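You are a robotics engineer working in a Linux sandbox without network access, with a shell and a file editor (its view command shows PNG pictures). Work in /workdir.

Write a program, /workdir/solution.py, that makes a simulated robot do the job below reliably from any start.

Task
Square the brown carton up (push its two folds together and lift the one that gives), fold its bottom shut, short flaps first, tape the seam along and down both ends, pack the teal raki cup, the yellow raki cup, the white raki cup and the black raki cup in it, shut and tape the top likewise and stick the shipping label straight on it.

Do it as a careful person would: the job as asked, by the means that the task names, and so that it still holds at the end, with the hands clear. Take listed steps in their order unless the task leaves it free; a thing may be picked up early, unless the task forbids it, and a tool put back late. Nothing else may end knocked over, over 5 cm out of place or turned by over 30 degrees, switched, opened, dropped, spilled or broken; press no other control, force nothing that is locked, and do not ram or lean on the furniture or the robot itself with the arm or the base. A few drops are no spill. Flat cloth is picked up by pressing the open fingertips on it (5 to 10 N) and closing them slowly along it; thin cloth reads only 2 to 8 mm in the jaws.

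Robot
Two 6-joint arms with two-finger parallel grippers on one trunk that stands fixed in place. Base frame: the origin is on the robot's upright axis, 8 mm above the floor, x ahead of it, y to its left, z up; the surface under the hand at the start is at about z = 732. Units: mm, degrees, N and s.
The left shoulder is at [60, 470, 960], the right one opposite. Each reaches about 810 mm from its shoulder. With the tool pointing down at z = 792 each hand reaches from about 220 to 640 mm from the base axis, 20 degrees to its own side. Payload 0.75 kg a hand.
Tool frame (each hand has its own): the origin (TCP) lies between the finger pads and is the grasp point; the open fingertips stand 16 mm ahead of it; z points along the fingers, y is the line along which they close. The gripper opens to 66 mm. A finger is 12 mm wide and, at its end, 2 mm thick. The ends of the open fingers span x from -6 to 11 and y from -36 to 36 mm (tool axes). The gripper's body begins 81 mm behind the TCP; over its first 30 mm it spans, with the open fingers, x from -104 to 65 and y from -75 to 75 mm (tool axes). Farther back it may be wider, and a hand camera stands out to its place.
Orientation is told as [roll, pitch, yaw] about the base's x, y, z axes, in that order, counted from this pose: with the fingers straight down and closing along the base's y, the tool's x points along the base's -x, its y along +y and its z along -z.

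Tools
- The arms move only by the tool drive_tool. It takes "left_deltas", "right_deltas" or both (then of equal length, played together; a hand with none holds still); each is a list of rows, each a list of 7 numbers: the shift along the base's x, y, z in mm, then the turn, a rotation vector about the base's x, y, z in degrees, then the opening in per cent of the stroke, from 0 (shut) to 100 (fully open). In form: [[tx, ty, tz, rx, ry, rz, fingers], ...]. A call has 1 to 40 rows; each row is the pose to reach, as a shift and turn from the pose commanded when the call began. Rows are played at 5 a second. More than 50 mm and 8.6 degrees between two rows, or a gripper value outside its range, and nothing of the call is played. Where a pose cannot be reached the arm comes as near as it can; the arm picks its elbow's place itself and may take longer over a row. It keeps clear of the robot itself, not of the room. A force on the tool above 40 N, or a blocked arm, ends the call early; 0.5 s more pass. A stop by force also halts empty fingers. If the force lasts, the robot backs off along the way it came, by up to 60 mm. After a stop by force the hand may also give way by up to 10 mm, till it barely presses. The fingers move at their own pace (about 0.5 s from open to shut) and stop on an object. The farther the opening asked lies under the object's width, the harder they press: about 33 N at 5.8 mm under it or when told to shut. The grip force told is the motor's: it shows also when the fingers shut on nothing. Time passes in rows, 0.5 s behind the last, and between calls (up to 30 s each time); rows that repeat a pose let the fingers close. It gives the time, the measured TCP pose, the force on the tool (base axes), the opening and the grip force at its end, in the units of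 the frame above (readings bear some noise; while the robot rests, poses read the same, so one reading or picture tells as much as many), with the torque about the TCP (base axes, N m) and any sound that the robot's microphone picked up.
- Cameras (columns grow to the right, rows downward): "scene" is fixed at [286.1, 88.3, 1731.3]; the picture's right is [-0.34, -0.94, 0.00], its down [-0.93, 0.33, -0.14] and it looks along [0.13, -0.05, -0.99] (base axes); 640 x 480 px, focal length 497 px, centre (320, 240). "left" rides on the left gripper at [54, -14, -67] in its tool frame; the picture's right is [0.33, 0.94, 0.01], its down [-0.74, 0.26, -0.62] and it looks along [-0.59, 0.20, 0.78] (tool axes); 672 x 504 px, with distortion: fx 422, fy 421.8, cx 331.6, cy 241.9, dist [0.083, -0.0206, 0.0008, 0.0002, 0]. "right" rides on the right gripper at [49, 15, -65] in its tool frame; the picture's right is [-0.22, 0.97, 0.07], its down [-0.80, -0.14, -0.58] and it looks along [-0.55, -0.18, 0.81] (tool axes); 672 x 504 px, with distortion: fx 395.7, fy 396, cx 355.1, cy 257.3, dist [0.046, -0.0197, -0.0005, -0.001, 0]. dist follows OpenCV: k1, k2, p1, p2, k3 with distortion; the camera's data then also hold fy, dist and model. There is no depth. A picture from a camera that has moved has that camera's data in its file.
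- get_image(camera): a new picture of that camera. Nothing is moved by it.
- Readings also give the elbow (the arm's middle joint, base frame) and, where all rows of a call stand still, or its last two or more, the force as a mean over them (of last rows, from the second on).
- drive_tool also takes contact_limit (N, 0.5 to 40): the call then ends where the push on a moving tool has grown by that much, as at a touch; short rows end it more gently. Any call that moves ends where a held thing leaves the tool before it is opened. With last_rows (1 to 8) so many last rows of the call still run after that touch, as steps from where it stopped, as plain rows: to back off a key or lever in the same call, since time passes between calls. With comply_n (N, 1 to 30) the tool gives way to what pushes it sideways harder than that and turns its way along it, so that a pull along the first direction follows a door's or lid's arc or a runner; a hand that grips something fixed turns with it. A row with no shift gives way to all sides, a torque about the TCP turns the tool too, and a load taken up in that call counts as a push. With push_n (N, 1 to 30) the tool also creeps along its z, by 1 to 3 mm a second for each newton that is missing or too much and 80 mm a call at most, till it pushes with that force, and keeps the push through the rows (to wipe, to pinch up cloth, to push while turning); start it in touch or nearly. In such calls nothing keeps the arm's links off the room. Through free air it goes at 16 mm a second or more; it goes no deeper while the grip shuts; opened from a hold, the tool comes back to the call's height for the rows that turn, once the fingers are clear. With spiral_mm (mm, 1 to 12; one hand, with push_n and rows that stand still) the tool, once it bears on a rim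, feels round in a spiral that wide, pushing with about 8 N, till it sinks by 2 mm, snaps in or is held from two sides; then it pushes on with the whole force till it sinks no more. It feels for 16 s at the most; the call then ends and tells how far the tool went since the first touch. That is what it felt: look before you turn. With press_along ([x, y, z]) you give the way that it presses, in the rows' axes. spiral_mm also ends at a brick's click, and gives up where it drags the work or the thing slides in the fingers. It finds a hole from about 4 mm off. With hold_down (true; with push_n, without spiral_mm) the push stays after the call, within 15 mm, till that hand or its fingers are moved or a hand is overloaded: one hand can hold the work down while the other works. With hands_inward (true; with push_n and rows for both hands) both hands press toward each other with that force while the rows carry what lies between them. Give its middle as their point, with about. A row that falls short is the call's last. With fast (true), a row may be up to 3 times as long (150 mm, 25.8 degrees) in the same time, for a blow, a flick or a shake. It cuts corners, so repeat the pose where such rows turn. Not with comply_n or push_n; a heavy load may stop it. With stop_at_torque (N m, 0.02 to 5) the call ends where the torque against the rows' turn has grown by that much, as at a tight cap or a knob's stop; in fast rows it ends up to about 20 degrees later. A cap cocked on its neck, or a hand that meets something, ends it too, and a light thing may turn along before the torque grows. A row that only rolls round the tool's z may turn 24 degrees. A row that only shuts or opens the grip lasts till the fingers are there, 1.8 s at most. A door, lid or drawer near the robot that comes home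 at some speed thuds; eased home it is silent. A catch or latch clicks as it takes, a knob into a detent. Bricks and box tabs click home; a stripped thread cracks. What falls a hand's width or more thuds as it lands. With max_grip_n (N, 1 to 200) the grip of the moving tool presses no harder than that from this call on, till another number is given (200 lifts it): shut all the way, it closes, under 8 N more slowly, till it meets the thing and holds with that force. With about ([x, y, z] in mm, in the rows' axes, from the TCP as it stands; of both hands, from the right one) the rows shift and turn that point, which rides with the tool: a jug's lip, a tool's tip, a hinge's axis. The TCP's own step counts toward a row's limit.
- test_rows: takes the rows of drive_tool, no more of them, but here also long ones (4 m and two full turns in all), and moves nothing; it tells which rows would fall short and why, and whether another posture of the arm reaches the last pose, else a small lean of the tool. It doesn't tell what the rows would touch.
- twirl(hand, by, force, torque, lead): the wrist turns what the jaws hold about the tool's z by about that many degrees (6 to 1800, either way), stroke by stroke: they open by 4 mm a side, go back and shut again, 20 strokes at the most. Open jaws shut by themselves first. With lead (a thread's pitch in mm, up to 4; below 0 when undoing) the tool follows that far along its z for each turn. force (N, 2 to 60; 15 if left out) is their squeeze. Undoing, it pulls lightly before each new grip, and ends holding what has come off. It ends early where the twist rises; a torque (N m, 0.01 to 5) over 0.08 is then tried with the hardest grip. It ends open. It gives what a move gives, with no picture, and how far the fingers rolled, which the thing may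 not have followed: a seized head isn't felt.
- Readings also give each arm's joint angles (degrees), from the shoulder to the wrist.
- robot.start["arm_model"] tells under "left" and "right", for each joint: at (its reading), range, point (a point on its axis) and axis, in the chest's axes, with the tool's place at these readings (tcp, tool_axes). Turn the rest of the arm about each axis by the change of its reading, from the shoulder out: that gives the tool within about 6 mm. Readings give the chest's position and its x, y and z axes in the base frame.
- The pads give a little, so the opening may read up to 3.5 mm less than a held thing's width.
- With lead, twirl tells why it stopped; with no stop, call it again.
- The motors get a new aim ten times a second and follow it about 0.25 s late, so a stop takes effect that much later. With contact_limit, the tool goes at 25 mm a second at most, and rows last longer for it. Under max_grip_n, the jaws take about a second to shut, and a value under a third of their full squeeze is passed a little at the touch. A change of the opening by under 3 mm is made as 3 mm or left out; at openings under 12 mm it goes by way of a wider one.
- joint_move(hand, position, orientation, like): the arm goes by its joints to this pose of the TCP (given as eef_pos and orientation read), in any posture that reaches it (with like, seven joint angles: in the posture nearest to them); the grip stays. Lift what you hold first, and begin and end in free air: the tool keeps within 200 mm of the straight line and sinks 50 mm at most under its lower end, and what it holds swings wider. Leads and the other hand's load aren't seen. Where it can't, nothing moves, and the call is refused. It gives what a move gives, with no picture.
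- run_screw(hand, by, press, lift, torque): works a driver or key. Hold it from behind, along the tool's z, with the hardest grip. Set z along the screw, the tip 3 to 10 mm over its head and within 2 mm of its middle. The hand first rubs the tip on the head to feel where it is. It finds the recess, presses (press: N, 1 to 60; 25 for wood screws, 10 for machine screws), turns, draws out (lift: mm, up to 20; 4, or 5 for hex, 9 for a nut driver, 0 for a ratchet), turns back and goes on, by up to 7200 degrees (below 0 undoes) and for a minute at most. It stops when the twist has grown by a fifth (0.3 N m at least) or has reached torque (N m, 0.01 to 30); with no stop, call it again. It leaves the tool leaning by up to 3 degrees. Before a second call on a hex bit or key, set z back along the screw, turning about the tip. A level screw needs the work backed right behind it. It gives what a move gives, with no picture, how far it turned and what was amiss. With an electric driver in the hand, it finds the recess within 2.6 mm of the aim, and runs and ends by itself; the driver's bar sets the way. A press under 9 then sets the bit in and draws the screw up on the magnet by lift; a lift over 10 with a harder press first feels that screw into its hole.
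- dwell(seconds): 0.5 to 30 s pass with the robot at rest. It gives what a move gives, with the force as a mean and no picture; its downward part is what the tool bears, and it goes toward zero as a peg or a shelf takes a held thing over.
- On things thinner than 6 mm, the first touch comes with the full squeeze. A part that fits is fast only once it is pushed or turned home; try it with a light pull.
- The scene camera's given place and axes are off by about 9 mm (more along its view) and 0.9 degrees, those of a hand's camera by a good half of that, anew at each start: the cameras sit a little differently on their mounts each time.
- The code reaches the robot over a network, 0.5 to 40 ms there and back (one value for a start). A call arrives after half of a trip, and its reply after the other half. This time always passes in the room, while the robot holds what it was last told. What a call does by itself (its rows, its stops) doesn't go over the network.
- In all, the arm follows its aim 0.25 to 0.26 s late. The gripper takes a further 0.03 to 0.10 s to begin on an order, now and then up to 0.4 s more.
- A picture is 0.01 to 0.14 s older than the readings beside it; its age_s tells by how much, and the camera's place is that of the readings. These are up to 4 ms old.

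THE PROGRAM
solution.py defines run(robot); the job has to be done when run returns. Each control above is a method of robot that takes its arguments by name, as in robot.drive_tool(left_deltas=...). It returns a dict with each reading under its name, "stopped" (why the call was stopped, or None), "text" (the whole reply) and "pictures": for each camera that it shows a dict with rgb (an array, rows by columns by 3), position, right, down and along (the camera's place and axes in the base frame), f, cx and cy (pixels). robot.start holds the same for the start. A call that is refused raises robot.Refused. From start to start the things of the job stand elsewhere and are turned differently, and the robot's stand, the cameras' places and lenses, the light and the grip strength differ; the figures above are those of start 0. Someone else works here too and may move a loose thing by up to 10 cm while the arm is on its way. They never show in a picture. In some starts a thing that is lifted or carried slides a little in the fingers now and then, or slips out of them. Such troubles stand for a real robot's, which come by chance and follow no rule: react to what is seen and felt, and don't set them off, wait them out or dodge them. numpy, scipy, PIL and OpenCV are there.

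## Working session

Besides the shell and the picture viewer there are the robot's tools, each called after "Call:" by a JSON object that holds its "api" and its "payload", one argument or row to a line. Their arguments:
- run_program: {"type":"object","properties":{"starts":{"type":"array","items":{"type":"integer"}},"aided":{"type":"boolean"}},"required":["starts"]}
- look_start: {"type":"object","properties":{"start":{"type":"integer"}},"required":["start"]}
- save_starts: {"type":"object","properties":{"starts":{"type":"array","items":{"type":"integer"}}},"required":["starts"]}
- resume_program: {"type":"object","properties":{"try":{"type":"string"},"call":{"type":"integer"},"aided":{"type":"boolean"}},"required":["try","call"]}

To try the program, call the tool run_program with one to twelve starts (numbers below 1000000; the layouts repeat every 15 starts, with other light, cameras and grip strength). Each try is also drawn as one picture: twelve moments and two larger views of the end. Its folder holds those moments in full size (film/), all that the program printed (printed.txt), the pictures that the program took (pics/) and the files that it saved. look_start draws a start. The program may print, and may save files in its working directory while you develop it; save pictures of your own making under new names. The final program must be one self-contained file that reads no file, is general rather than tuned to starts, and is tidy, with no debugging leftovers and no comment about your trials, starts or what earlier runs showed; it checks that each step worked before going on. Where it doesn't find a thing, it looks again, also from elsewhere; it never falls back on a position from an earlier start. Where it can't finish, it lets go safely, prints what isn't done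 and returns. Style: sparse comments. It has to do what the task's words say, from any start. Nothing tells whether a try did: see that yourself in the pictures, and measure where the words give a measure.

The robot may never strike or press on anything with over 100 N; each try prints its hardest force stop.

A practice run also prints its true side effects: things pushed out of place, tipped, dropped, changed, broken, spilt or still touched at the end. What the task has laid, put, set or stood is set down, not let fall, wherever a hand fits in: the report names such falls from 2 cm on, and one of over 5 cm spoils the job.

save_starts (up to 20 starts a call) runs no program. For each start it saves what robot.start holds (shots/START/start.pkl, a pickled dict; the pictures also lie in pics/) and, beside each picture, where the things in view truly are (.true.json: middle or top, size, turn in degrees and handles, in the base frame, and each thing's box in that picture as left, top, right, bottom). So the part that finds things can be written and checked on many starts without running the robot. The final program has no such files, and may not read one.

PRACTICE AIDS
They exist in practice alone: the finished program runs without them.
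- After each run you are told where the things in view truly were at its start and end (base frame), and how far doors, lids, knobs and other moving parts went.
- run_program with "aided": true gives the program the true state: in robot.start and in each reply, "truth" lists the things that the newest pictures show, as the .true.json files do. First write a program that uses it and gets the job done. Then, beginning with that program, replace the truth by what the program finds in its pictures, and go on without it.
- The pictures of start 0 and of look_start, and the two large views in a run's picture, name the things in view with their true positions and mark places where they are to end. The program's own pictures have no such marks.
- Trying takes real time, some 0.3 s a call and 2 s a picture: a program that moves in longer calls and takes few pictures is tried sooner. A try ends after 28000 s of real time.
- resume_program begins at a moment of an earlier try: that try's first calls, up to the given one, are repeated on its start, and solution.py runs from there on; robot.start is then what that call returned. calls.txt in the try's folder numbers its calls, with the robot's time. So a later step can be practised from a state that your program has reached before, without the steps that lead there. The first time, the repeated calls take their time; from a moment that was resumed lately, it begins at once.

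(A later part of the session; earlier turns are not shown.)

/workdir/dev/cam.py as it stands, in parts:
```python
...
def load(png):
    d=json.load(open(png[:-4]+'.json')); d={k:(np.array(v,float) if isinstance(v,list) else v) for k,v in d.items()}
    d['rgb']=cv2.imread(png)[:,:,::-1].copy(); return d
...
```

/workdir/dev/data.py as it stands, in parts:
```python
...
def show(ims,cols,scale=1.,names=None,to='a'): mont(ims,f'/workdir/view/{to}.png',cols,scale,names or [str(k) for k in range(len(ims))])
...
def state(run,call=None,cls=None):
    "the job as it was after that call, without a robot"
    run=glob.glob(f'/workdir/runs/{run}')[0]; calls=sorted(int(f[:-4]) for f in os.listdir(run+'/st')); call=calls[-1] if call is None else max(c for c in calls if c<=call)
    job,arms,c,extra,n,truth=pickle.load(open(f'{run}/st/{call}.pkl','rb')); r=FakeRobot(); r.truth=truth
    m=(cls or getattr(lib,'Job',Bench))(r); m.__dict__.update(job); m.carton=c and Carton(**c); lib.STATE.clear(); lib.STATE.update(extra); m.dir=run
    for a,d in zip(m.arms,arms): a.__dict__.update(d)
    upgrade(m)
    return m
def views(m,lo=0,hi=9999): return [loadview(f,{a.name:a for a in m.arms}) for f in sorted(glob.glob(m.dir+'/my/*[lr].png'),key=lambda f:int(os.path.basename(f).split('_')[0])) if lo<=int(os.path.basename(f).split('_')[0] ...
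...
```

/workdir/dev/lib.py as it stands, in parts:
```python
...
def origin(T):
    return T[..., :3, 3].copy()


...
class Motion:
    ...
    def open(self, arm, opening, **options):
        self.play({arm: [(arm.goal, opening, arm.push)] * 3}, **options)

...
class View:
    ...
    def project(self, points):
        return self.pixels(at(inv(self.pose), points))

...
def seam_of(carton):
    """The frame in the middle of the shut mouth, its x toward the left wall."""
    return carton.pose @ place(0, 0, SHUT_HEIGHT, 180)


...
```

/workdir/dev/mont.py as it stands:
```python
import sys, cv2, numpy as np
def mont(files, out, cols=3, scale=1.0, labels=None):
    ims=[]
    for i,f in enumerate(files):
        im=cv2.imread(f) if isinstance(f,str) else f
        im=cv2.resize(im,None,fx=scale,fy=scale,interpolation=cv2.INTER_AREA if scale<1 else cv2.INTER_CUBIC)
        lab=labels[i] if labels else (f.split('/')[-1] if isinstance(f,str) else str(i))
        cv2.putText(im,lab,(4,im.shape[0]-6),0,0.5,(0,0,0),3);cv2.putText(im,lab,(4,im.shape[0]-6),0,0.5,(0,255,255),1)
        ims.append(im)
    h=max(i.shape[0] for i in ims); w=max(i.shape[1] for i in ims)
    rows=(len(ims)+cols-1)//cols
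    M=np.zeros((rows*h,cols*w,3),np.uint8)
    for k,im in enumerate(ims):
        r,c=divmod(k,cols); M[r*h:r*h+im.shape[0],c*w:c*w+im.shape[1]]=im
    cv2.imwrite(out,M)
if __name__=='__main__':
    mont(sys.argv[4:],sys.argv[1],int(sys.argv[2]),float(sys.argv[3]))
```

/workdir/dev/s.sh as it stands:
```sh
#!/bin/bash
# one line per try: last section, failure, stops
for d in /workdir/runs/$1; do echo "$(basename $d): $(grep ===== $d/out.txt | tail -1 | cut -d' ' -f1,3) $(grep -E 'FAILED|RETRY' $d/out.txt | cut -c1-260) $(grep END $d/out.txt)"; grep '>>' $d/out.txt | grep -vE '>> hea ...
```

Call:
{"api": "run_program", "payload": {
  "starts": [110,118,119,120,125,126,127,128,129,130,131,132],
  "aided": true
}}

```text
start 110: the program ran to its end; ended at 2410 s after 1045 calls; force stops 0; side effects: none; picture: runs/127_start110/film.png
truly, at the start (base frame, mm): brown carton middle [326.0, 15.0, 740.0], turned 21.0 degrees; teal raki cup middle [298.0, -161.0, 764.0], turned 113.0 degrees; brown carton inside top [340.0, -22.0, 812.0], turned 21.0 degrees; yellow raki cup middle [400.0, -148.0, 764.0], turned -28.0 degrees; white raki cup middle [349.0, -213.0, 764.0], turned 1.0 degrees; black raki cup middle [569.0, -76.0, 764.0], turned 83.0 degrees; shipping label middle [517.0, -218.0, 814.0], turned -75.0 degrees; brown carton left wall middle [302.0, 6.0, 746.0], turned to 2.0 degrees (shut 90.0, open 0.0); brown carton left top flap middle [274.0, 78.0, 746.0], turned to 0.0 degrees (shut 90.0, open 0.0); brown carton front top flap middle [296.0, 91.0, 740.0], turned to -0.0 degrees (shut 90.0, open 0.0); brown carton back wall middle [456.0, 65.0, 749.0], turned to 178.0 degrees (shut 90.0, open 0.0); brown carton left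 bottom flap middle [330.0, -67.0, 746.0], turned to 0.0 degrees (shut 90.0, open 0.0); brown carton front bottom flap middle [355.0, -61.0, 740.0], turned to -0.0 degrees (shut 90.0, open 0.0); brown carton back top flap middle [427.0, 141.0, 749.0], turned to 0.0 degrees (shut 90.0, open 0.0); brown carton back bottom flap middle [485.0, -11.0, 749.0], turned to 0.0 degrees (shut 90.0, open 0.0); label feeder middle [542.0, -211.0, 776.0], turned -75.0 degrees
truly, at the end (base frame, mm): brown carton middle [479.0, 29.0, 786.0], turned -132.0 degrees; shipping label middle [448.0, 61.0, 833.0], turned -42.0 degrees; red tape gun middle [370.0, 371.0, 767.0], turned -38.0 degrees; blue t-shirt middle [499.0, -577.0, 765.0], its own corners (two of the hem, then the upper outer ends) [[446.0, -605.0, 744.0], [467.0, -556.0, 740.0], [511.0, -610.0, 739.0], [485.0, -432.0, 745.0]], the middle of its top edge [535.0, -536.0, 740.0], 20% lying open
truly, parts that move: brown carton left wall turns from 90 (shut) to 0 (open) degrees: 2 at the start, 2 to 135 on the way, 89.9 at the end; brown carton left top flap turns from 90 (shut) to 0 (open) degrees: 0 at the start, 0 to 107.4 on the way, 90 at the end; brown carton front top flap turns from 90 (shut) to 0 (open) degrees: -0 at the start, -7.4 to 90.4 on the way, 90.3 at the end; brown carton back wall turns from 90 (shut) to 0 (open) degrees: 178 at the start, 45 to 178 on the way, 90.1 at the end; brown carton left bottom flap turns from 90 (shut) to 0 (open) degrees: 0 at the start, 0 to 106.4 on the way, 89.7 at the end; brown carton front bottom flap turns from 90 (shut) to 0 (open) degrees: -0 at the start, -0.1 to 90.3 on the way, 90 at the end; brown carton back top flap turns from 90 (shut) to 0 (open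) degrees: 0 at the start, -10.6 to 90.3 on the way, 90.2 at the end; brown carton back bottom flap turns from 90 (shut) to 0 (open) degrees: 0 at the start, -7.7 to 90.4 on the way, 90 at the end

start 118: the program ran to its end; ended at 2397 s after 1087 calls; force stops 0; side effects: none; picture: runs/127_start118/film.png
truly, at the start (base frame, mm): brown carton middle [476.0, 282.0, 746.0], turned -79.0 degrees; teal raki cup middle [432.0, -302.0, 770.0], turned 134.0 degrees; brown carton inside top [437.0, 274.0, 818.0], turned -79.0 degrees; yellow raki cup middle [517.0, 2.0, 770.0], turned -104.0 degrees; white raki cup middle [355.0, -33.0, 770.0], turned -45.0 degrees; black raki cup middle [342.0, 139.0, 770.0], turned 177.0 degrees; shipping label middle [603.0, -181.0, 820.0], turned -103.0 degrees; brown carton left bottom flap middle [395.0, 291.0, 752.0], turned to 0.0 degrees (shut 90.0, open 0.0); brown carton front bottom flap middle [396.0, 266.0, 746.0], turned to -0.0 degrees (shut 90.0, open 0.0); brown carton left wall middle [471.0, 306.0, 752.0], turned to 2.0 degrees (shut 90.0, open 0.0); brown carton back bottom flap middle [423.0, 129.0, 755.0], turned to 0.0 degrees (shut 90.0, open 0.0); brown carton right bottom flap middle [432.0, 105.0, 749.0], turned to -0.0 degrees (shut 90.0, open 0.0); brown carton back wall middle [503.0, 145.0, 755.0], turned to 178.0 degrees (shut 90.0, open 0.0); brown carton left top flap middle [547.0, 322.0, 752.0], turned to 0.0 degrees (shut 90.0, open 0.0); brown carton front top flap middle [555.0, 298.0, 746.0], turned to -0.0 degrees (shut 90.0, open 0.0); brown carton back top flap middle [583.0, 160.0, 755.0], turned to 0.0 degrees (shut 90.0, open 0.0)
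truly, at the end (base frame, mm): shipping label middle [444.0, 62.0, 839.0], turned -42.0 degrees; clay rosette middle [448.0, 676.0, 774.0], turned -74.0 degrees; red tape gun middle [499.0, 478.0, 773.0], turned 12.0 degrees; blue t-shirt middle [554.0, -578.0, 771.0], its own corners (two of the hem, then the upper outer ends) [[500.0, -602.0, 750.0], [524.0, -555.0, 746.0], [564.0, -612.0, 745.0], [550.0, -432.0, 751.0]], the middle of its top edge [593.0, -539.0, 746.0], 20% lying open; clay rosette middle [426.0, 749.0, 774.0], turned -74.0 degrees; clay leaf middle [522.0, 698.0, 775.0], turned -74.0 degrees; slate slab middle [511.0, 734.0, 758.0], turned -74.0 degrees; clay leaf middle [500.0, 771.0, 775.0], turned -74.0 degrees; loop handle middle [595.0, 720.0, 785.0], turned 16.0 degrees
truly, parts that move: brown carton left bottom flap turns from 90 (shut) to 0 (open) degrees: 0 at the start, 0 to 104.5 on the way, 89.7 at the end; brown carton front bottom flap turns from 90 (shut) to 0 (open) degrees: -0 at the start, -0 to 90.3 on the way, 90 at the end; brown carton left wall turns from 90 (shut) to 0 (open) degrees: 2 at the start, 2 to 135 on the way, 89.8 at the end; brown carton back bottom flap turns from 90 (shut) to 0 (open) degrees: 0 at the start, -8.4 to 90.4 on the way, 90 at the end; brown carton right bottom flap turns from 90 (shut) to 0 (open) degrees: -0 at the start, -0.1 to 107.6 on the way, 89.7 at the end; brown carton back wall turns from 90 (shut) to 0 (open) degrees: 178 at the start, 45 to 178 on the way, 90.2 at the end; brown carton left top flap turns from 90 (shut) to 0 (open) degrees: 0 at the start, 0 to 103.2 on the way, 90 at the end; brown carton front top flap turns from 90 (shut) to 0 (open) degrees: -0 at the start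, -10.1 to 90.4 on the way, 90.3 at the end

start 119: the program ran to its end; ended at 2874 s after 1235 calls; force stops 0; side effects: none; picture: runs/127_start119/film.png
truly, at the start (base frame, mm): brown carton middle [455.0, 132.0, 745.0], turned -109.0 degrees; teal raki cup middle [333.0, -139.0, 768.0], turned -117.0 degrees; brown carton inside top [418.0, 145.0, 817.0], turned -109.0 degrees; yellow raki cup middle [431.0, -168.0, 768.0], turned -6.0 degrees; white raki cup middle [345.0, -245.0, 768.0], turned 53.0 degrees; black raki cup middle [589.0, -82.0, 768.0], turned -60.0 degrees; shipping label middle [578.0, -266.0, 818.0], turned -86.0 degrees; brown carton back bottom flap middle [333.0, 26.0, 754.0], turned to 0.0 degrees (shut 90.0, open 0.0); brown carton front bottom flap middle [378.0, 159.0, 745.0], turned to 0.0 degrees (shut 90.0, open 0.0); brown carton left bottom flap middle [390.0, 181.0, 751.0], turned to 0.0 degrees (shut 90.0, open 0.0); brown carton right bottom flap middle [329.0, 1.0, 747.0], turned to -0.0 degrees (shut 90.0, open 0.0); brown carton back wall middle [410.0, 0.0, 754.0], turned to 178.0 degrees (shut 90.0, open 0.0); brown carton left wall middle [463.0, 156.0, 751.0], turned to 2.0 degrees (shut 90.0, open 0.0); brown carton right wall middle [402.0, -24.0, 747.0], turned to 2.0 degrees (shut 90.0, open 0.0); brown carton back top flap middle [487.0, -26.0, 754.0], turned to 0.0 degrees (shut 90.0, open 0.0); brown carton left top flap middle [537.0, 131.0, 751.0], turned to 0.0 degrees (shut 90.0, open 0.0)
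truly, at the end (base frame, mm): brown carton middle [477.0, 34.0, 791.0], turned -131.0 degrees; shipping label middle [578.0, -266.0, 818.0], turned -86.0 degrees; red tape gun middle [474.0, 426.0, 772.0], turned -17.0 degrees; blue t-shirt middle [495.0, -630.0, 770.0], its own corners (two of the hem, then the upper outer ends) [[439.0, -650.0, 749.0], [466.0, -605.0, 745.0], [502.0, -664.0, 744.0], [500.0, -484.0, 750.0]], the middle of its top edge [536.0, -594.0, 745.0], 20% lying open; slate slab middle [488.0, 665.0, 755.0], turned -93.0 degrees
truly, parts that move: brown carton back bottom flap turns from 90 (shut) to 0 (open) degrees: 0 at the start, -7.9 to 90.4 on the way, 90 at the end; brown carton front bottom flap turns from 90 (shut) to 0 (open) degrees: 0 at the start, -0.1 to 90.3 on the way, 90 at the end; brown carton left bottom flap turns from 90 (shut) to 0 (open) degrees: 0 at the start, 0 to 105 on the way, 89.7 at the end; brown carton right bottom flap turns from 90 (shut) to 0 (open) degrees: -0 at the start, -0 to 105.4 on the way, 89.7 at the end; brown carton back wall turns from 90 (shut) to 0 (open) degrees: 178 at the start, 45 to 178 on the way, 90.2 at the end; brown carton left wall turns from 90 (shut) to 0 (open) degrees: 2 at the start, 2 to 135 on the way, 89.8 at the end; brown carton right wall turns from 90 (shut) to 0 (open) degrees: 2 at the start, 2 to 135 on the way, 89.8 at the end; brown carton back top flap turns from 90 (shut) to 0 (open) degrees: 0 at the start, -5 to 90.3 on the way, 90.2 at the end

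start 120: the program ran to its end; ended at 2050 s after 912 calls; force stops 0; side effects: none; picture: runs/127_start120/film.png
truly, at the start (base frame, mm): teal raki cup middle [612.0, 187.0, 757.0], turned 126.0 degrees; brown carton inside top [422.0, 334.0, 805.0], turned -112.0 degrees; yellow raki cup middle [536.0, -60.0, 757.0], turned 58.0 degrees; white raki cup middle [313.0, -170.0, 757.0], turned 67.0 degrees; black raki cup middle [346.0, 64.0, 757.0], turned 167.0 degrees; shipping label middle [425.0, -184.0, 807.0], turned -102.0 degrees; brown carton left bottom flap middle [397.0, 371.0, 740.0], turned to 0.0 degrees (shut 90.0, open 0.0); brown carton front bottom flap middle [384.0, 349.0, 734.0], turned to 0.0 degrees (shut 90.0, open 0.0); brown carton left wall middle [469.0, 342.0, 740.0], turned to 2.0 degrees (shut 90.0, open 0.0); label feeder middle [451.0, -189.0, 769.0], turned -102.0 degrees; brown carton back bottom flap middle [331.0, 220.0, 742.0], turned to 0.0 degrees (shut 90.0, open 0.0); brown carton back wall middle [406.0, 189.0, 742.0], turned to 178.0 degrees (shut 90.0, open 0.0); brown carton left top flap middle [540.0, 313.0, 740.0], turned to 0.0 degrees (shut 90.0, open 0.0); brown carton front top flap middle [535.0, 288.0, 734.0], turned to 0.0 degrees (shut 90.0, open 0.0); brown carton right wall middle [397.0, 166.0, 736.0], turned to 2.0 degrees (shut 90.0, open 0.0); brown carton back top flap middle [482.0, 158.0, 742.0], turned to 0.0 degrees (shut 90.0, open 0.0)
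truly, at the end (base frame, mm): brown carton middle [484.0, 27.0, 779.0], turned -131.0 degrees; shipping label middle [452.0, 60.0, 827.0], turned -40.0 degrees; red tape gun middle [481.0, 522.0, 761.0], turned 58.0 degrees; blue t-shirt middle [509.0, -494.0, 758.0], its own corners (two of the hem, then the upper outer ends) [[454.0, -517.0, 737.0], [479.0, -471.0, 734.0], [519.0, -527.0, 733.0], [506.0, -348.0, 739.0]], the middle of its top edge [548.0, -455.0, 734.0], 20% lying open; slate slab middle [426.0, 798.0, 744.0], turned -89.0 degrees
truly, parts that move: brown carton left bottom flap turns from 90 (shut) to 0 (open) degrees: 0 at the start, 0 to 107.7 on the way, 89.7 at the end; brown carton front bottom flap turns from 90 (shut) to 0 (open) degrees: 0 at the start, -1.2 to 90.3 on the way, 90 at the end; brown carton left wall turns from 90 (shut) to 0 (open) degrees: 2 at the start, 2 to 135 on the way, 89.6 at the end; brown carton back bottom flap turns from 90 (shut) to 0 (open) degrees: 0 at the start, -8.1 to 90.4 on the way, 90 at the end; brown carton back wall turns from 90 (shut) to 0 (open) degrees: 178 at the start, 45 to 178 on the way, 90.4 at the end; brown carton left top flap turns from 90 (shut) to 0 (open) degrees: 0 at the start, 0 to 107.2 on the way, 90 at the end; brown carton front top flap turns from 90 (shut) to 0 (open) degrees: 0 at the start, -7.4 to 90.4 on the way, 90.3 at the end; brown carton right wall turns from 90 (shut) to 0 (open) degrees: 2 at the start, 2 to 135 on the way, 89.6 at the end

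start 125: the program ran to its end; ended at 2005 s after 879 calls; force stops 0; side effects: none; picture: runs/127_start125/film.png
truly, at the start (base frame, mm): teal raki cup middle [298.0, -161.0, 764.0], turned 113.0 degrees; brown carton inside top [340.0, -22.0, 812.0], turned 21.0 degrees; yellow raki cup middle [400.0, -148.0, 764.0], turned -28.0 degrees; white raki cup middle [349.0, -213.0, 764.0], turned 1.0 degrees; black raki cup middle [569.0, -76.0, 764.0], turned 83.0 degrees; shipping label middle [517.0, -218.0, 814.0], turned -75.0 degrees; label feeder middle [542.0, -211.0, 776.0], turned -75.0 degrees; brown carton left top flap middle [274.0, 78.0, 746.0], turned to 0.0 degrees (shut 90.0, open 0.0); brown carton left wall middle [302.0, 6.0, 746.0], turned to 2.0 degrees (shut 90.0, open 0.0); brown carton front top flap middle [296.0, 91.0, 740.0], turned to -0.0 degrees (shut 90.0, open 0.0); brown carton left bottom flap middle [330.0, -67.0, 746.0], turned to 0.0 degrees (shut 90.0, open 0.0); brown carton front bottom flap middle [355.0, -61.0, 740.0], turned to -0.0 degrees (shut 90.0, open 0.0); brown carton back top flap middle [427.0, 141.0, 749.0], turned to 0.0 degrees (shut 90.0, open 0.0); brown carton back wall middle [456.0, 65.0, 749.0], turned to 178.0 degrees (shut 90.0, open 0.0); blue t-shirt middle [499.0, -577.0, 765.0], its own corners (two of the hem, then the upper outer ends) [[446.0, -605.0, 744.0], [467.0, -556.0, 740.0], [511.0, -610.0, 739.0], [485.0, -432.0, 745.0]], the middle of its top edge [535.0, -536.0, 740.0], 20% lying open; brown carton back bottom flap middle [485.0, -11.0, 749.0], turned to 0.0 degrees (shut 90.0, open 0.0)
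truly, at the end (base frame, mm): brown carton middle [475.0, 29.0, 786.0], turned -133.0 degrees; shipping label middle [444.0, 61.0, 833.0], turned -43.0 degrees; clay leaf middle [325.0, 668.0, 767.0], turned -85.0 degrees; clay rosette middle [247.0, 661.0, 767.0], turned -85.0 degrees; loop handle middle [404.0, 675.0, 779.0], turned 5.0 degrees; red tape gun middle [391.0, 367.0, 767.0], turned -33.0 degrees; blue t-shirt middle [499.0, -577.0, 765.0], its own corners (two of the hem, then the upper outer ends) [[446.0, -605.0, 744.0], [467.0, -556.0, 740.0], [511.0, -610.0, 739.0], [485.0, -432.0, 745.0]], the middle of its top edge [535.0, -536.0, 740.0], 20% lying open; slate slab middle [322.0, 706.0, 751.0], turned -85.0 degrees; clay leaf middle [319.0, 743.0, 767.0], turned -85.0 degrees; clay rosette middle [240.0, 736.0, 767.0], turned -85.0 degrees; loop handle middle [397.0, 750.0, 779.0], turned 5.0 degrees
truly, parts that move: brown carton left top flap turns from 90 (shut) to 0 (open) degrees: 0 at the start, 0 to 103.4 on the way, 89.9 at the end; brown carton left wall turns from 90 (shut) to 0 (open) degrees: 2 at the start, 2 to 135 on the way, 89.8 at the end; brown carton front top flap turns from 90 (shut) to 0 (open) degrees: -0 at the start, -12 to 90.4 on the way, 90.3 at the end; brown carton left bottom flap turns from 90 (shut) to 0 (open) degrees: 0 at the start, 0 to 104.3 on the way, 89.7 at the end; brown carton front bottom flap turns from 90 (shut) to 0 (open) degrees: -0 at the start, -0 to 90.3 on the way, 90 at the end; brown carton back top flap turns from 90 (shut) to 0 (open) degrees: 0 at the start, -8.4 to 90.3 on the way, 90.2 at the end; brown carton back wall turns from 90 (shut) to 0 (open) degrees: 178 at the start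, 45 to 178 on the way, 90.2 at the end; brown carton back bottom flap turns from 90 (shut) to 0 (open) degrees: 0 at the start, -11.7 to 90.4 on the way, 90 at the end

start 126: the program ran to its end; ended at 2290 s after 1040 calls; force stops 0; side effects: none; picture: runs/127_start126/film.png
truly, at the start (base frame, mm): brown carton middle [390.0, 214.0, 749.0], turned -59.0 degrees; teal raki cup middle [431.0, -74.0, 773.0], turned -154.0 degrees; brown carton inside top [356.0, 194.0, 821.0], turned -59.0 degrees; yellow raki cup middle [589.0, -26.0, 773.0], turned -177.0 degrees; white raki cup middle [358.0, -27.0, 773.0], turned 64.0 degrees; black raki cup middle [519.0, -14.0, 773.0], turned 145.0 degrees; shipping label middle [560.0, -167.0, 823.0], turned -120.0 degrees; brown carton right bottom flap middle [410.0, 33.0, 752.0], turned to -0.0 degrees (shut 90.0, open 0.0); brown carton back bottom flap middle [394.0, 53.0, 758.0], turned to 0.0 degrees (shut 90.0, open 0.0); brown carton left wall middle [377.0, 236.0, 756.0], turned to 2.0 degrees (shut 90.0, open 0.0); brown carton left bottom flap middle [311.0, 195.0, 756.0], turned to 0.0 degrees (shut 90.0, open 0.0); label feeder middle [583.0, -180.0, 785.0], turned -120.0 degrees; brown carton front bottom flap middle [320.0, 172.0, 749.0], turned to -0.0 degrees (shut 90.0, open 0.0); brown carton left top flap middle [443.0, 276.0, 756.0], turned to 0.0 degrees (shut 90.0, open 0.0); brown carton front top flap middle [459.0, 257.0, 749.0], turned to -0.0 degrees (shut 90.0, open 0.0); brown carton back wall middle [463.0, 95.0, 758.0], turned to 178.0 degrees (shut 90.0, open 0.0)
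truly, at the end (base frame, mm): brown carton middle [480.0, 31.0, 795.0], turned -132.0 degrees; shipping label middle [448.0, 63.0, 842.0], turned -41.0 degrees; blue t-shirt middle [509.0, -532.0, 774.0], its own corners (two of the hem, then the upper outer ends) [[454.0, -555.0, 753.0], [479.0, -509.0, 749.0], [518.0, -566.0, 749.0], [507.0, -386.0, 755.0]], the middle of its top edge [548.0, -494.0, 749.0], 20% lying open; red tape gun middle [505.0, 512.0, 776.0], turned -4.0 degrees
truly, parts that move: brown carton right bottom flap turns from 90 (shut) to 0 (open) degrees: -0 at the start, -0 to 105.9 on the way, 89.7 at the end; brown carton back bottom flap turns from 90 (shut) to 0 (open) degrees: 0 at the start, -7.8 to 90.4 on the way, 90 at the end; brown carton left wall turns from 90 (shut) to 0 (open) degrees: 2 at the start, 2 to 135 on the way, 89.8 at the end; brown carton left bottom flap turns from 90 (shut) to 0 (open) degrees: 0 at the start, 0 to 104.3 on the way, 89.7 at the end; brown carton front bottom flap turns from 90 (shut) to 0 (open) degrees: -0 at the start, -0 to 90.3 on the way, 90 at the end; brown carton left top flap turns from 90 (shut) to 0 (open) degrees: 0 at the start, 0 to 104.2 on the way, 90 at the end; brown carton front top flap turns from 90 (shut) to 0 (open) degrees: -0 at the start, -7.6 to 90.4 on the way, 90.3 at the end; brown carton back wall turns from 90 (shut) to 0 (open) degrees: 178 at the start, 45 to 178 on the way, 90.2 at the end

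start 127: the program ran to its end; ended at 1930 s after 831 calls; force stops 0; side effects: none; picture: runs/127_start127/film.png
truly, at the start (base frame, mm): brown carton middle [472.0, 71.0, 751.0], turned -90.0 degrees; teal raki cup middle [374.0, -305.0, 774.0], turned -58.0 degrees; brown carton inside top [432.0, 71.0, 823.0], turned -90.0 degrees; yellow raki cup middle [446.0, -394.0, 774.0], turned 70.0 degrees; white raki cup middle [393.0, -216.0, 774.0], turned 126.0 degrees; black raki cup middle [278.0, -176.0, 774.0], turned 14.0 degrees; shipping label middle [570.0, -307.0, 825.0], turned -116.0 degrees; brown carton back bottom flap middle [391.0, -69.0, 760.0], turned to 0.0 degrees (shut 90.0, open 0.0); brown carton front bottom flap middle [390.0, 70.0, 751.0], turned to 0.0 degrees (shut 90.0, open 0.0); brown carton left bottom flap middle [394.0, 96.0, 758.0], turned to 0.0 degrees (shut 90.0, open 0.0); brown carton right bottom flap middle [395.0, -95.0, 754.0], turned to -0.0 degrees (shut 90.0, open 0.0); brown carton back wall middle [473.0, -69.0, 760.0], turned to 178.0 degrees (shut 90.0, open 0.0); brown carton left wall middle [472.0, 96.0, 758.0], turned to 2.0 degrees (shut 90.0, open 0.0); brown carton right wall middle [473.0, -94.0, 754.0], turned to 2.0 degrees (shut 90.0, open 0.0); brown carton back top flap middle [554.0, -68.0, 760.0], turned to 0.0 degrees (shut 90.0, open 0.0); brown carton left top flap middle [549.0, 97.0, 758.0], turned to 0.0 degrees (shut 90.0, open 0.0)
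truly, at the end (base frame, mm): brown carton middle [485.0, 21.0, 797.0], turned -133.0 degrees; shipping label middle [451.0, 54.0, 845.0], turned -42.0 degrees; clay leaf middle [432.0, 534.0, 778.0], turned -92.0 degrees; slate slab middle [434.0, 576.0, 762.0], turned -92.0 degrees; blue t-shirt middle [442.0, -719.0, 776.0], its own corners (two of the hem, then the upper outer ends) [[386.0, -739.0, 755.0], [414.0, -694.0, 751.0], [450.0, -753.0, 751.0], [447.0, -573.0, 757.0]], the middle of its top edge [483.0, -683.0, 751.0], 20% lying open; red tape gun middle [502.0, 286.0, 779.0], turned 15.0 degrees; label feeder middle [594.0, -319.0, 787.0], turned -116.0 degrees
truly, parts that move: brown carton back bottom flap turns from 90 (shut) to 0 (open) degrees: 0 at the start, -7.9 to 90.4 on the way, 90 at the end; brown carton front bottom flap turns from 90 (shut) to 0 (open) degrees: 0 at the start, 0 to 90.3 on the way, 90 at the end; brown carton left bottom flap turns from 90 (shut) to 0 (open) degrees: 0 at the start, 0 to 105.6 on the way, 89.7 at the end; brown carton right bottom flap turns from 90 (shut) to 0 (open) degrees: -0 at the start, -0 to 104.7 on the way, 89.7 at the end; brown carton back wall turns from 90 (shut) to 0 (open) degrees: 178 at the start, 45 to 178 on the way, 90.7 at the end; brown carton left wall turns from 90 (shut) to 0 (open) degrees: 2 at the start, 2 to 135 on the way, 89.3 at the end; brown carton right wall turns from 90 (shut) to 0 (open) degrees: 2 at the start, 2 to 135 on the way, 89.3 at the end; brown carton back top flap turns from 90 (shut) to 0 (open) degrees: 0 at the start, -7.3 to 90.3 on the way, 90.2 at the end

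start 128: the program ran to its end; ended at 1887 s after 835 calls; force stops 0; side effects: none; picture: runs/127_start128/film.png
truly, at the start (base frame, mm): teal raki cup middle [452.0, -6.0, 772.0], turned 129.0 degrees; brown carton inside top [460.0, 280.0, 819.0], turned -110.0 degrees; yellow raki cup middle [489.0, -66.0, 772.0], turned 131.0 degrees; white raki cup middle [411.0, -99.0, 772.0], turned 158.0 degrees; black raki cup middle [325.0, -15.0, 772.0], turned -65.0 degrees; shipping label middle [525.0, -204.0, 821.0], turned -90.0 degrees; folded orange t-shirt middle [508.0, -908.0, 777.0], turned -87.0 degrees; folded orange t-shirt middle [516.0, -904.0, 756.0], turned -89.0 degrees; brown carton back bottom flap middle [373.0, 163.0, 756.0], turned to 0.0 degrees (shut 90.0, open 0.0); brown carton right bottom flap middle [368.0, 138.0, 750.0], turned to -0.0 degrees (shut 90.0, open 0.0); blue t-shirt middle [554.0, -512.0, 772.0], its own corners (two of the hem, then the upper outer ends) [[500.0, -537.0, 751.0], [524.0, -489.0, 748.0], [564.0, -545.0, 747.0], [548.0, -366.0, 753.0]], the middle of its top edge [592.0, -472.0, 748.0], 20% lying open; brown carton back wall middle [450.0, 135.0, 756.0], turned to 178.0 degrees (shut 90.0, open 0.0); brown carton right wall middle [441.0, 111.0, 750.0], turned to 2.0 degrees (shut 90.0, open 0.0); brown carton front bottom flap middle [421.0, 294.0, 748.0], turned to 0.0 degrees (shut 90.0, open 0.0); brown carton left bottom flap middle [433.0, 317.0, 754.0], turned to 0.0 degrees (shut 90.0, open 0.0); brown carton back top flap middle [526.0, 108.0, 756.0], turned to 0.0 degrees (shut 90.0, open 0.0)
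truly, at the end (base frame, mm): brown carton middle [476.0, 24.0, 793.0], turned -132.0 degrees; shipping label middle [447.0, 55.0, 841.0], turned -41.0 degrees; red tape gun middle [469.0, 548.0, 775.0], turned 17.0 degrees; blue t-shirt middle [554.0, -512.0, 772.0], its own corners (two of the hem, then the upper outer ends) [[500.0, -537.0, 751.0], [524.0, -489.0, 748.0], [564.0, -545.0, 747.0], [548.0, -366.0, 753.0]], the middle of its top edge [592.0, -472.0, 748.0], 20% lying open; clay leaf middle [429.0, 766.0, 775.0], turned -128.0 degrees; clay rosette middle [387.0, 795.0, 775.0], turned -118.0 degrees; slate slab middle [444.0, 778.0, 759.0], turned -88.0 degrees; loop handle middle [514.0, 767.0, 785.0], turned -39.0 degrees; clay leaf middle [443.0, 820.0, 775.0], turned -88.0 degrees
truly, parts that move: brown carton back bottom flap turns from 90 (shut) to 0 (open) degrees: 0 at the start, -7.3 to 90.4 on the way, 90 at the end; brown carton right bottom flap turns from 90 (shut) to 0 (open) degrees: -0 at the start, -0 to 104 on the way, 89.7 at the end; brown carton back wall turns from 90 (shut) to 0 (open) degrees: 178 at the start, 45 to 178 on the way, 90.2 at the end; brown carton right wall turns from 90 (shut) to 0 (open) degrees: 2 at the start, 2 to 135 on the way, 89.8 at the end; brown carton front bottom flap turns from 90 (shut) to 0 (open) degrees: 0 at the start, -0.1 to 90.3 on the way, 90 at the end; brown carton left bottom flap turns from 90 (shut) to 0 (open) degrees: 0 at the start, 0 to 102.1 on the way, 89.7 at the end; brown carton back top flap turns from 90 (shut) to 0 (open) degrees: 0 at the start, -1.7 to 90.3 on the way, 90.2 at the end; brown carton left wall turns from 90 (shut) to 0 (open) degrees: 2 at the start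, 2 to 135 on the way, 89.8 at the end

start 129: the program ran to its end; ended at 2013 s after 881 calls; force stops 0; side effects: none; picture: runs/127_start129/film.png
truly, at the start (base frame, mm): teal raki cup middle [441.0, -218.0, 759.0], turned -174.0 degrees; brown carton inside top [321.0, 182.0, 808.0], turned -86.0 degrees; yellow raki cup middle [533.0, -28.0, 759.0], turned -179.0 degrees; white raki cup middle [356.0, -90.0, 759.0], turned -73.0 degrees; black raki cup middle [349.0, -220.0, 759.0], turned -17.0 degrees; shipping label middle [546.0, -266.0, 809.0], turned -91.0 degrees; brown carton back wall middle [370.0, 45.0, 745.0], turned to 178.0 degrees (shut 90.0, open 0.0); brown carton back bottom flap middle [289.0, 39.0, 745.0], turned to 0.0 degrees (shut 90.0, open 0.0); brown carton right wall middle [372.0, 20.0, 738.0], turned to 2.0 degrees (shut 90.0, open 0.0); brown carton back top flap middle [451.0, 51.0, 745.0], turned to 0.0 degrees (shut 90.0, open 0.0); brown carton left wall middle [358.0, 210.0, 742.0], turned to 2.0 degrees (shut 90.0, open 0.0); brown carton front bottom flap middle [279.0, 179.0, 736.0], turned to 0.0 degrees (shut 90.0, open 0.0); label feeder middle [572.0, -267.0, 772.0], turned -91.0 degrees; brown carton left bottom flap middle [281.0, 204.0, 742.0], turned to 0.0 degrees (shut 90.0, open 0.0); brown carton right top flap middle [449.0, 26.0, 738.0], turned to -0.0 degrees (shut 90.0, open 0.0); brown carton front top flap middle [441.0, 191.0, 736.0], turned to 0.0 degrees (shut 90.0, open 0.0)
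truly, at the end (base frame, mm): brown carton middle [479.0, 31.0, 782.0], turned -131.0 degrees; shipping label middle [447.0, 61.0, 829.0], turned -41.0 degrees; clay rosette middle [299.0, 645.0, 761.0], turned -85.0 degrees; red tape gun middle [397.0, 425.0, 763.0], turned -6.0 degrees; loop handle middle [471.0, 661.0, 772.0], turned 5.0 degrees; slate slab middle [381.0, 693.0, 746.0], turned -85.0 degrees; blue t-shirt middle [564.0, -588.0, 761.0], its own corners (two of the hem, then the upper outer ends) [[511.0, -616.0, 740.0], [532.0, -567.0, 736.0], [576.0, -621.0, 735.0], [549.0, -443.0, 741.0]], the middle of its top edge [600.0, -547.0, 736.0], 20% lying open; loop handle middle [464.0, 741.0, 772.0], turned 5.0 degrees
truly, parts that move: brown carton back wall turns from 90 (shut) to 0 (open) degrees: 178 at the start, 45 to 178 on the way, 90.2 at the end; brown carton back bottom flap turns from 90 (shut) to 0 (open) degrees: 0 at the start, -14.2 to 90.4 on the way, 90 at the end; brown carton right wall turns from 90 (shut) to 0 (open) degrees: 2 at the start, 2 to 135 on the way, 89.8 at the end; brown carton back top flap turns from 90 (shut) to 0 (open) degrees: 0 at the start, -3.6 to 90.3 on the way, 90.2 at the end; brown carton left wall turns from 90 (shut) to 0 (open) degrees: 2 at the start, 2 to 135 on the way, 89.8 at the end; brown carton front bottom flap turns from 90 (shut) to 0 (open) degrees: 0 at the start, 0 to 90.3 on the way, 90 at the end; brown carton left bottom flap turns from 90 (shut) to 0 (open) degrees: 0 at the start, 0 to 105.1 on the way, 89.7 at the end; brown carton right top flap turns from 90 (shut) to 0 (open) degrees: -0 at the start, -0 to 104.3 on the way, 90 at the end

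start 130: the program ran to its end; ended at 1907 s after 830 calls; force stops 0; side effects: none; picture: runs/127_start130/film.png
truly, at the start (base frame, mm): brown carton middle [445.0, 216.0, 736.0], turned -46.0 degrees; teal raki cup middle [511.0, -132.0, 759.0], turned 174.0 degrees; brown carton inside top [416.0, 189.0, 808.0], turned -46.0 degrees; yellow raki cup middle [383.0, -344.0, 759.0], turned 33.0 degrees; white raki cup middle [429.0, -16.0, 759.0], turned -61.0 degrees; black raki cup middle [330.0, -137.0, 759.0], turned 114.0 degrees; shipping label middle [552.0, -290.0, 810.0], turned -76.0 degrees; brown carton left bottom flap middle [372.0, 181.0, 743.0], turned to 0.0 degrees (shut 90.0, open 0.0); brown carton front bottom flap middle [386.0, 160.0, 736.0], turned to -0.0 degrees (shut 90.0, open 0.0); brown carton back bottom flap middle [483.0, 59.0, 745.0], turned to 0.0 degrees (shut 90.0, open 0.0); brown carton left wall middle [428.0, 234.0, 743.0], turned to 2.0 degrees (shut 90.0, open 0.0); brown carton right bottom flap middle [503.0, 43.0, 739.0], turned to -0.0 degrees (shut 90.0, open 0.0); brown carton back wall middle [542.0, 115.0, 745.0], turned to 178.0 degrees (shut 90.0, open 0.0); brown carton left top flap middle [484.0, 288.0, 743.0], turned to 0.0 degrees (shut 90.0, open 0.0); brown carton front top flap middle [504.0, 272.0, 736.0], turned to -0.0 degrees (shut 90.0, open 0.0); brown carton back top flap middle [600.0, 171.0, 745.0], turned to 0.0 degrees (shut 90.0, open 0.0)
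truly, at the end (base frame, mm): brown carton middle [490.0, 20.0, 782.0], turned -131.0 degrees; shipping label middle [457.0, 49.0, 829.0], turned -40.0 degrees; blue t-shirt middle [490.0, -612.0, 761.0], its own corners (two of the hem, then the upper outer ends) [[433.0, -629.0, 740.0], [463.0, -585.0, 736.0], [496.0, -646.0, 736.0], [503.0, -466.0, 742.0]], the middle of its top edge [533.0, -578.0, 736.0], 20% lying open; red tape gun middle [562.0, 463.0, 763.0], turned -11.0 degrees
truly, parts that move: brown carton left bottom flap turns from 90 (shut) to 0 (open) degrees: 0 at the start, 0 to 104.7 on the way, 89.7 at the end; brown carton front bottom flap turns from 90 (shut) to 0 (open) degrees: -0 at the start, -0 to 90.3 on the way, 90 at the end; brown carton back bottom flap turns from 90 (shut) to 0 (open) degrees: 0 at the start, -12.4 to 90.4 on the way, 90 at the end; brown carton left wall turns from 90 (shut) to 0 (open) degrees: 2 at the start, 2 to 135 on the way, 89.7 at the end; brown carton right bottom flap turns from 90 (shut) to 0 (open) degrees: -0 at the start, -0.1 to 106.1 on the way, 89.7 at the end; brown carton back wall turns from 90 (shut) to 0 (open) degrees: 178 at the start, 45 to 178 on the way, 90.3 at the end; brown carton left top flap turns from 90 (shut) to 0 (open) degrees: 0 at the start, 0 to 104.1 on the way, 90 at the end; brown carton front top flap turns from 90 (shut) to 0 (open) degrees: -0 at the start, -10.6 to 90.4 on the way, 90.3 at the end

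start 131: the program ran to its end; ended at 1947 s after 839 calls; force stops 0; side effects: none; picture: runs/127_start131/film.png
truly, at the start (base frame, mm): brown carton middle [459.0, 250.0, 747.0], turned -61.0 degrees; teal raki cup middle [561.0, -29.0, 770.0], turned -171.0 degrees; brown carton inside top [424.0, 231.0, 818.0], turned -61.0 degrees; yellow raki cup middle [312.0, 23.0, 770.0], turned -32.0 degrees; white raki cup middle [291.0, -247.0, 770.0], turned -114.0 degrees; black raki cup middle [327.0, -100.0, 770.0], turned -91.0 degrees; shipping label middle [521.0, -149.0, 820.0], turned -108.0 degrees; label feeder middle [546.0, -158.0, 782.0], turned -108.0 degrees; brown carton back bottom flap middle [456.0, 88.0, 756.0], turned to 0.0 degrees (shut 90.0, open 0.0); brown carton left bottom flap middle [379.0, 234.0, 753.0], turned to 0.0 degrees (shut 90.0, open 0.0); brown carton front bottom flap middle [388.0, 210.0, 747.0], turned to 0.0 degrees (shut 90.0, open 0.0); brown carton left wall middle [446.0, 272.0, 753.0], turned to 2.0 degrees (shut 90.0, open 0.0); brown carton back wall middle [527.0, 128.0, 756.0], turned to 178.0 degrees (shut 90.0, open 0.0); brown carton left top flap middle [514.0, 310.0, 753.0], turned to 0.0 degrees (shut 90.0, open 0.0); brown carton front top flap middle [530.0, 290.0, 747.0], turned to 0.0 degrees (shut 90.0, open 0.0)
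truly, at the end (base frame, mm): brown carton middle [479.0, 28.0, 792.0], turned -132.0 degrees; shipping label middle [445.0, 60.0, 840.0], turned -41.0 degrees; blue t-shirt middle [474.0, -583.0, 771.0], its own corners (two of the hem, then the upper outer ends) [[419.0, -605.0, 751.0], [445.0, -559.0, 747.0], [483.0, -616.0, 746.0], [473.0, -437.0, 752.0]], the middle of its top edge [514.0, -545.0, 747.0], 20% lying open; red tape gun middle [505.0, 445.0, 774.0], turned -12.0 degrees
truly, parts that move: brown carton back bottom flap turns from 90 (shut) to 0 (open) degrees: 0 at the start, -12.6 to 90.4 on the way, 90 at the end; brown carton left bottom flap turns from 90 (shut) to 0 (open) degrees: 0 at the start, 0 to 106.3 on the way, 89.7 at the end; brown carton front bottom flap turns from 90 (shut) to 0 (open) degrees: 0 at the start, 0 to 90.3 on the way, 90 at the end; brown carton left wall turns from 90 (shut) to 0 (open) degrees: 2 at the start, 2 to 135 on the way, 89.8 at the end; brown carton back wall turns from 90 (shut) to 0 (open) degrees: 178 at the start, 45 to 178 on the way, 90.2 at the end; brown carton left top flap turns from 90 (shut) to 0 (open) degrees: 0 at the start, 0 to 105.1 on the way, 90 at the end; brown carton front top flap turns from 90 (shut) to 0 (open) degrees: 0 at the start, -10.9 to 90.4 on the way, 90.3 at the end; brown carton back top flap turns from 90 (shut) to 0 (open) degrees: 0 at the start, -2.4 to 90.3 on the way, 90.2 at the end

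start 132: the program ran to its end; ended at 1836 s after 800 calls; force stops 0; side effects: none; picture: runs/127_start132/film.png
truly, at the start (base frame, mm): teal raki cup middle [409.0, -262.0, 759.0], turned -95.0 degrees; brown carton inside top [466.0, 252.0, 808.0], turned -114.0 degrees; yellow raki cup middle [411.0, -135.0, 759.0], turned 41.0 degrees; white raki cup middle [419.0, -71.0, 759.0], turned 65.0 degrees; black raki cup middle [302.0, -256.0, 759.0], turned -63.0 degrees; shipping label middle [578.0, -192.0, 809.0], turned -95.0 degrees; brown carton back bottom flap middle [371.0, 142.0, 745.0], turned to 0.0 degrees (shut 90.0, open 0.0); label feeder middle [604.0, -195.0, 772.0], turned -95.0 degrees; brown carton back wall middle [445.0, 108.0, 745.0], turned to 178.0 degrees (shut 90.0, open 0.0); brown carton right wall middle [435.0, 85.0, 738.0], turned to 2.0 degrees (shut 90.0, open 0.0); brown carton front bottom flap middle [428.0, 269.0, 736.0], turned to -0.0 degrees (shut 90.0, open 0.0); brown carton left bottom flap middle [442.0, 290.0, 742.0], turned to 0.0 degrees (shut 90.0, open 0.0); brown carton back top flap middle [519.0, 75.0, 745.0], turned to 0.0 degrees (shut 90.0, open 0.0); brown carton right top flap middle [505.0, 53.0, 738.0], turned to -0.0 degrees (shut 90.0, open 0.0); brown carton left wall middle [513.0, 259.0, 742.0], turned to 2.0 degrees (shut 90.0, open 0.0); brown carton front top flap middle [577.0, 202.0, 736.0], turned to -0.0 degrees (shut 90.0, open 0.0)
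truly, at the end (base frame, mm): brown carton middle [480.0, 29.0, 782.0], turned -132.0 degrees; shipping label middle [446.0, 60.0, 829.0], turned -41.0 degrees; red tape gun middle [449.0, 443.0, 763.0], turned 22.0 degrees; blue t-shirt middle [516.0, -578.0, 761.0], its own corners (two of the hem, then the upper outer ends) [[461.0, -601.0, 740.0], [487.0, -555.0, 736.0], [526.0, -612.0, 735.0], [515.0, -433.0, 741.0]], the middle of its top edge [556.0, -540.0, 736.0], 20% lying open
truly, parts that move: brown carton back bottom flap turns from 90 (shut) to 0 (open) degrees: 0 at the start, -11.4 to 90.4 on the way, 90 at the end; brown carton back wall turns from 90 (shut) to 0 (open) degrees: 178 at the start, 45 to 178 on the way, 90.2 at the end; brown carton right wall turns from 90 (shut) to 0 (open) degrees: 2 at the start, 2 to 135 on the way, 89.8 at the end; brown carton front bottom flap turns from 90 (shut) to 0 (open) degrees: -0 at the start, -0.1 to 90.3 on the way, 90 at the end; brown carton left bottom flap turns from 90 (shut) to 0 (open) degrees: 0 at the start, 0 to 103.7 on the way, 89.7 at the end; brown carton back top flap turns from 90 (shut) to 0 (open) degrees: 0 at the start, -4.2 to 90.3 on the way, 90.2 at the end; brown carton right top flap turns from 90 (shut) to 0 (open) degrees: -0 at the start, -0.1 to 108 on the way, 90 at the end; brown carton left wall turns from 90 (shut) to 0 (open) degrees: 2 at the start, 2 to 135 on the way, 89.8 at the end
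```

```bash
cd /workdir; dev/s.sh '127_*' | cut -c1-210; grep -h "clay\|loop" -c runs/127_start128/out.txt; ./p <<'E'
import re
last={}
for f in sorted(glob.glob('/workdir/runs/127_start128/st/*.pkl'),key=lambda f:int(os.path.basename(f)[:-4])):
    T=pickle.load(open(f,'rb'))[5]
    for k in('clay leaf','clay rosette','loop handle','slate slab'):
        if k in T:
            key=(k,tuple(np.round(T[k]['centre'])),round(T[k]['yaw']))
            if key not in last: last[key]=1; print(os.path.basename(f),k,np.round(T[k]['centre']),key[2])
E
```

```text
127_start110: #1043 rest #406 RETRY stopped in row 9 (left hand): the held thing left the tool; the commanded pose is now the measured one ['tape2254', 'present_gun2224', 'take_gun1893', 'move441', 'play427']
#513 RETRY the tape does not lie all along the seam ['tape2261']
#1009 RETRY stopped in row 32 (left hand): the held thing left the tool; the commanded pose is now the measured one ['return_gun1918', 'lay_gun1905', 'move441', 'play427'] #1045 END t 2410.2 cpu 152
#406 >> stopped in row 9 (left hand): the held thing left the tool; the commanded pose is now the measured one
#1009 >> stopped in row 32 (left hand): the held thing left the tool; the commanded pose is now the measured one
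127_start118: #1085 rest #543 RETRY stopped in row 10 (left hand): the held thing left the tool; the commanded pose is now the measured one ['pack1785', 'close_in1487', '<lambda>1785', 'cup_way1741', 'reach503'
#609 RETRY stopped in row 24 (left hand): the held thing left the tool; the commanded pose is now the measured one ['pack1780', 'right_cup1697', 'cup_way1741', 'reach503', 'go490', 'play427']
#658 RETRY the left hand has no room to work ['pack1784', 'take_cup1731', 'approach1444', 'come1441', 'reach502', 'choose396'] #1087 END t 2396.6 cpu 145
#543 >> stopped in row 10 (left hand): the held thing left the tool; the commanded pose is now the measured one
#609 >> heard: thud | stopped in row 24 (left hand): the held thing left the tool; the commanded pose is now the measured one
127_start119: #742 tape2 #820 RETRY the tape does not lie all along the seam ['tape2261']
#910 RETRY the tape does not lie all along the seam ['tape2261']
#936 RETRY stopped in row 13 (left hand): the held thing left the tool; the commanded pose is now the measured one ['tape2254', 'present_gun2224', 'take_gun1893', 'move441', 'play427']
#1039 RETRY the tape does not lie all along the seam ['tape2261']
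#1136 RETRY the tape does not lie all along the seam ['tape2261']
#1232 RETRY the tape does not lie all along the seam ['tape2261']
#1235 FAILED the tape does not lie all along the seam #1235 END t 2874.4 cpu 183
#936 >> stopped in row 13 (left hand): the held thing left the tool; the commanded pose is now the measured one
127_start120: #910 rest  #912 END t 2050.4 cpu 121
127_start125: #877 rest  #879 END t 2005.5 cpu 119
127_start126: #1038 rest #537 RETRY stopped in row 5 (right hand): the held thing left the tool; the commanded pose is now the measured one ['pack1784', 'take_cup1737', 'move441', 'play427']
#604 RETRY stopped in row 13 (right hand): the held thing left the tool; the commanded pose is now the measured one ['pack1780', 'right_cup1697', 'cup_way1741', 'reach503', 'go490', 'play427'] #1040 END t 2289.
#537 >> stopped in row 5 (right hand): the held thing left the tool; the commanded pose is now the measured one
#604 >> stopped in row 13 (right hand): the held thing left the tool; the commanded pose is now the measured one
127_start127: #829 rest  #831 END t 1929.5 cpu 127
127_start128: #833 rest  #835 END t 1886.8 cpu 112
127_start129: #879 rest  #881 END t 2013.3 cpu 130
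127_start130: #828 rest  #830 END t 1906.8 cpu 109
127_start131: #837 rest  #839 END t 1947.0 cpu 112
127_start132: #798 rest  #800 END t 1835.9 cpu 109
0
3.pkl clay leaf [429. 766. 775.] -128
3.pkl clay rosette [387. 795. 775.] -118
3.pkl slate slab [444. 778. 759.] -88
4.pkl clay leaf [443. 820. 775.] -88
4.pkl loop handle [514. 767. 785.] -39
5.pkl loop handle [529. 823. 785.] 2
7.pkl clay rosette [356. 816. 775.] -88
```

```bash
cd /workdir && grep -h " red " runs/127_start119/out.txt runs/127_start110/out.txt | cut -c1-150; python - <<'E'
import json,glob
for f in glob.glob('/workdir/shots/8/pics/*scene*.true.json')+glob.glob('/workdir/shots/8/*scene*.true.json'):
    d=json.load(open(f)); d=d if isinstance(d,list) else d.get('things',d)
    print([(t['name'],t['yaw']) for t in d if 'clay' in t['name'] or 'loop' in t['name']])
E
sed -n 25,37p dev/data.py | cut -c1-260; ./p <<'E'
ims=[];nm=[]
for run,n in (('127_start119',820),('127_start110',513)):
    m=state(run,n); V=views(m,n-16,n); 
    for v in V[-4:]:
        c=v.project(origin(seam_of(m.carton))).astype(int); P=np.pad(v.rgb[:,:,::-1],((200,200),(200,200),(0,0)))
        ims.append(P[c[1]+50:c[1]+350,c[0]+50:c[0]+350].copy()); nm.append(run[-3:]+' '+v.name)
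show(ims,4,1.1,nm)
E
```

```text
#483 red [130, 129, 129, 100, 97, 97, 100, 100, 100, 100, 101, 115, 119, 116, 112, 107, 103]
#820 red [123, 120, 119, 96]
#910 red [123, 120, 119, 101]
#1039 red [124, 119, 119, 101]
#1136 red [123, 120, 119, 102]
#1232 red [123, 120, 119, 104]
#513 red [100]
#608 red [132, 127, 126, 117, 117, 117, 126, 126, 127, 128, 129, 126, 126, 125, 125, 128, 130]
#915 red [125, 124, 123, 118, 117, 117, 126, 126, 126, 126, 129, 125, 125, 126, 125, 128, 129]
[]
def unwrap(m,V,s=2.6):
    "top with both end walls folded out, each from its best view"
    S=seam_of(m.carton); out=[]
    for T,ra in((S@shift(-98.5,0,0)@turn(1,-90),(-90,0)),(S,(-112,112)),(S@shift(98.5,0,0)@turn(1,90),(0,90))):
        mid=at(T,[np.mean(ra),0,0]); v=max(V,key=lambda v:unit(origin(v.pose)-mid)@T[:3,2]); out+=[rect(v,T,ra,(-45,45),s,gam=.8)]; out+=[out[-1][:,:4]*0]
    return np.hstack(out)
def tapes(pat):
    rows=[]
    for run in sorted(glob.glob('/workdir/runs/'+pat)):
        for c in [int(l.split()[0][1:]) for l in open(run+'/out.txt') if ' red ' in l]:
            m=state(os.path.basename(run),c-1); V=views(m,c-20,c)[-4:]
            m.carton,fit=fit_carton(V,m.backdrop(),m.guesses,(15,15,0,6,5)); rows.append((run.split('start')[1],c,V,m))
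    return rows
```

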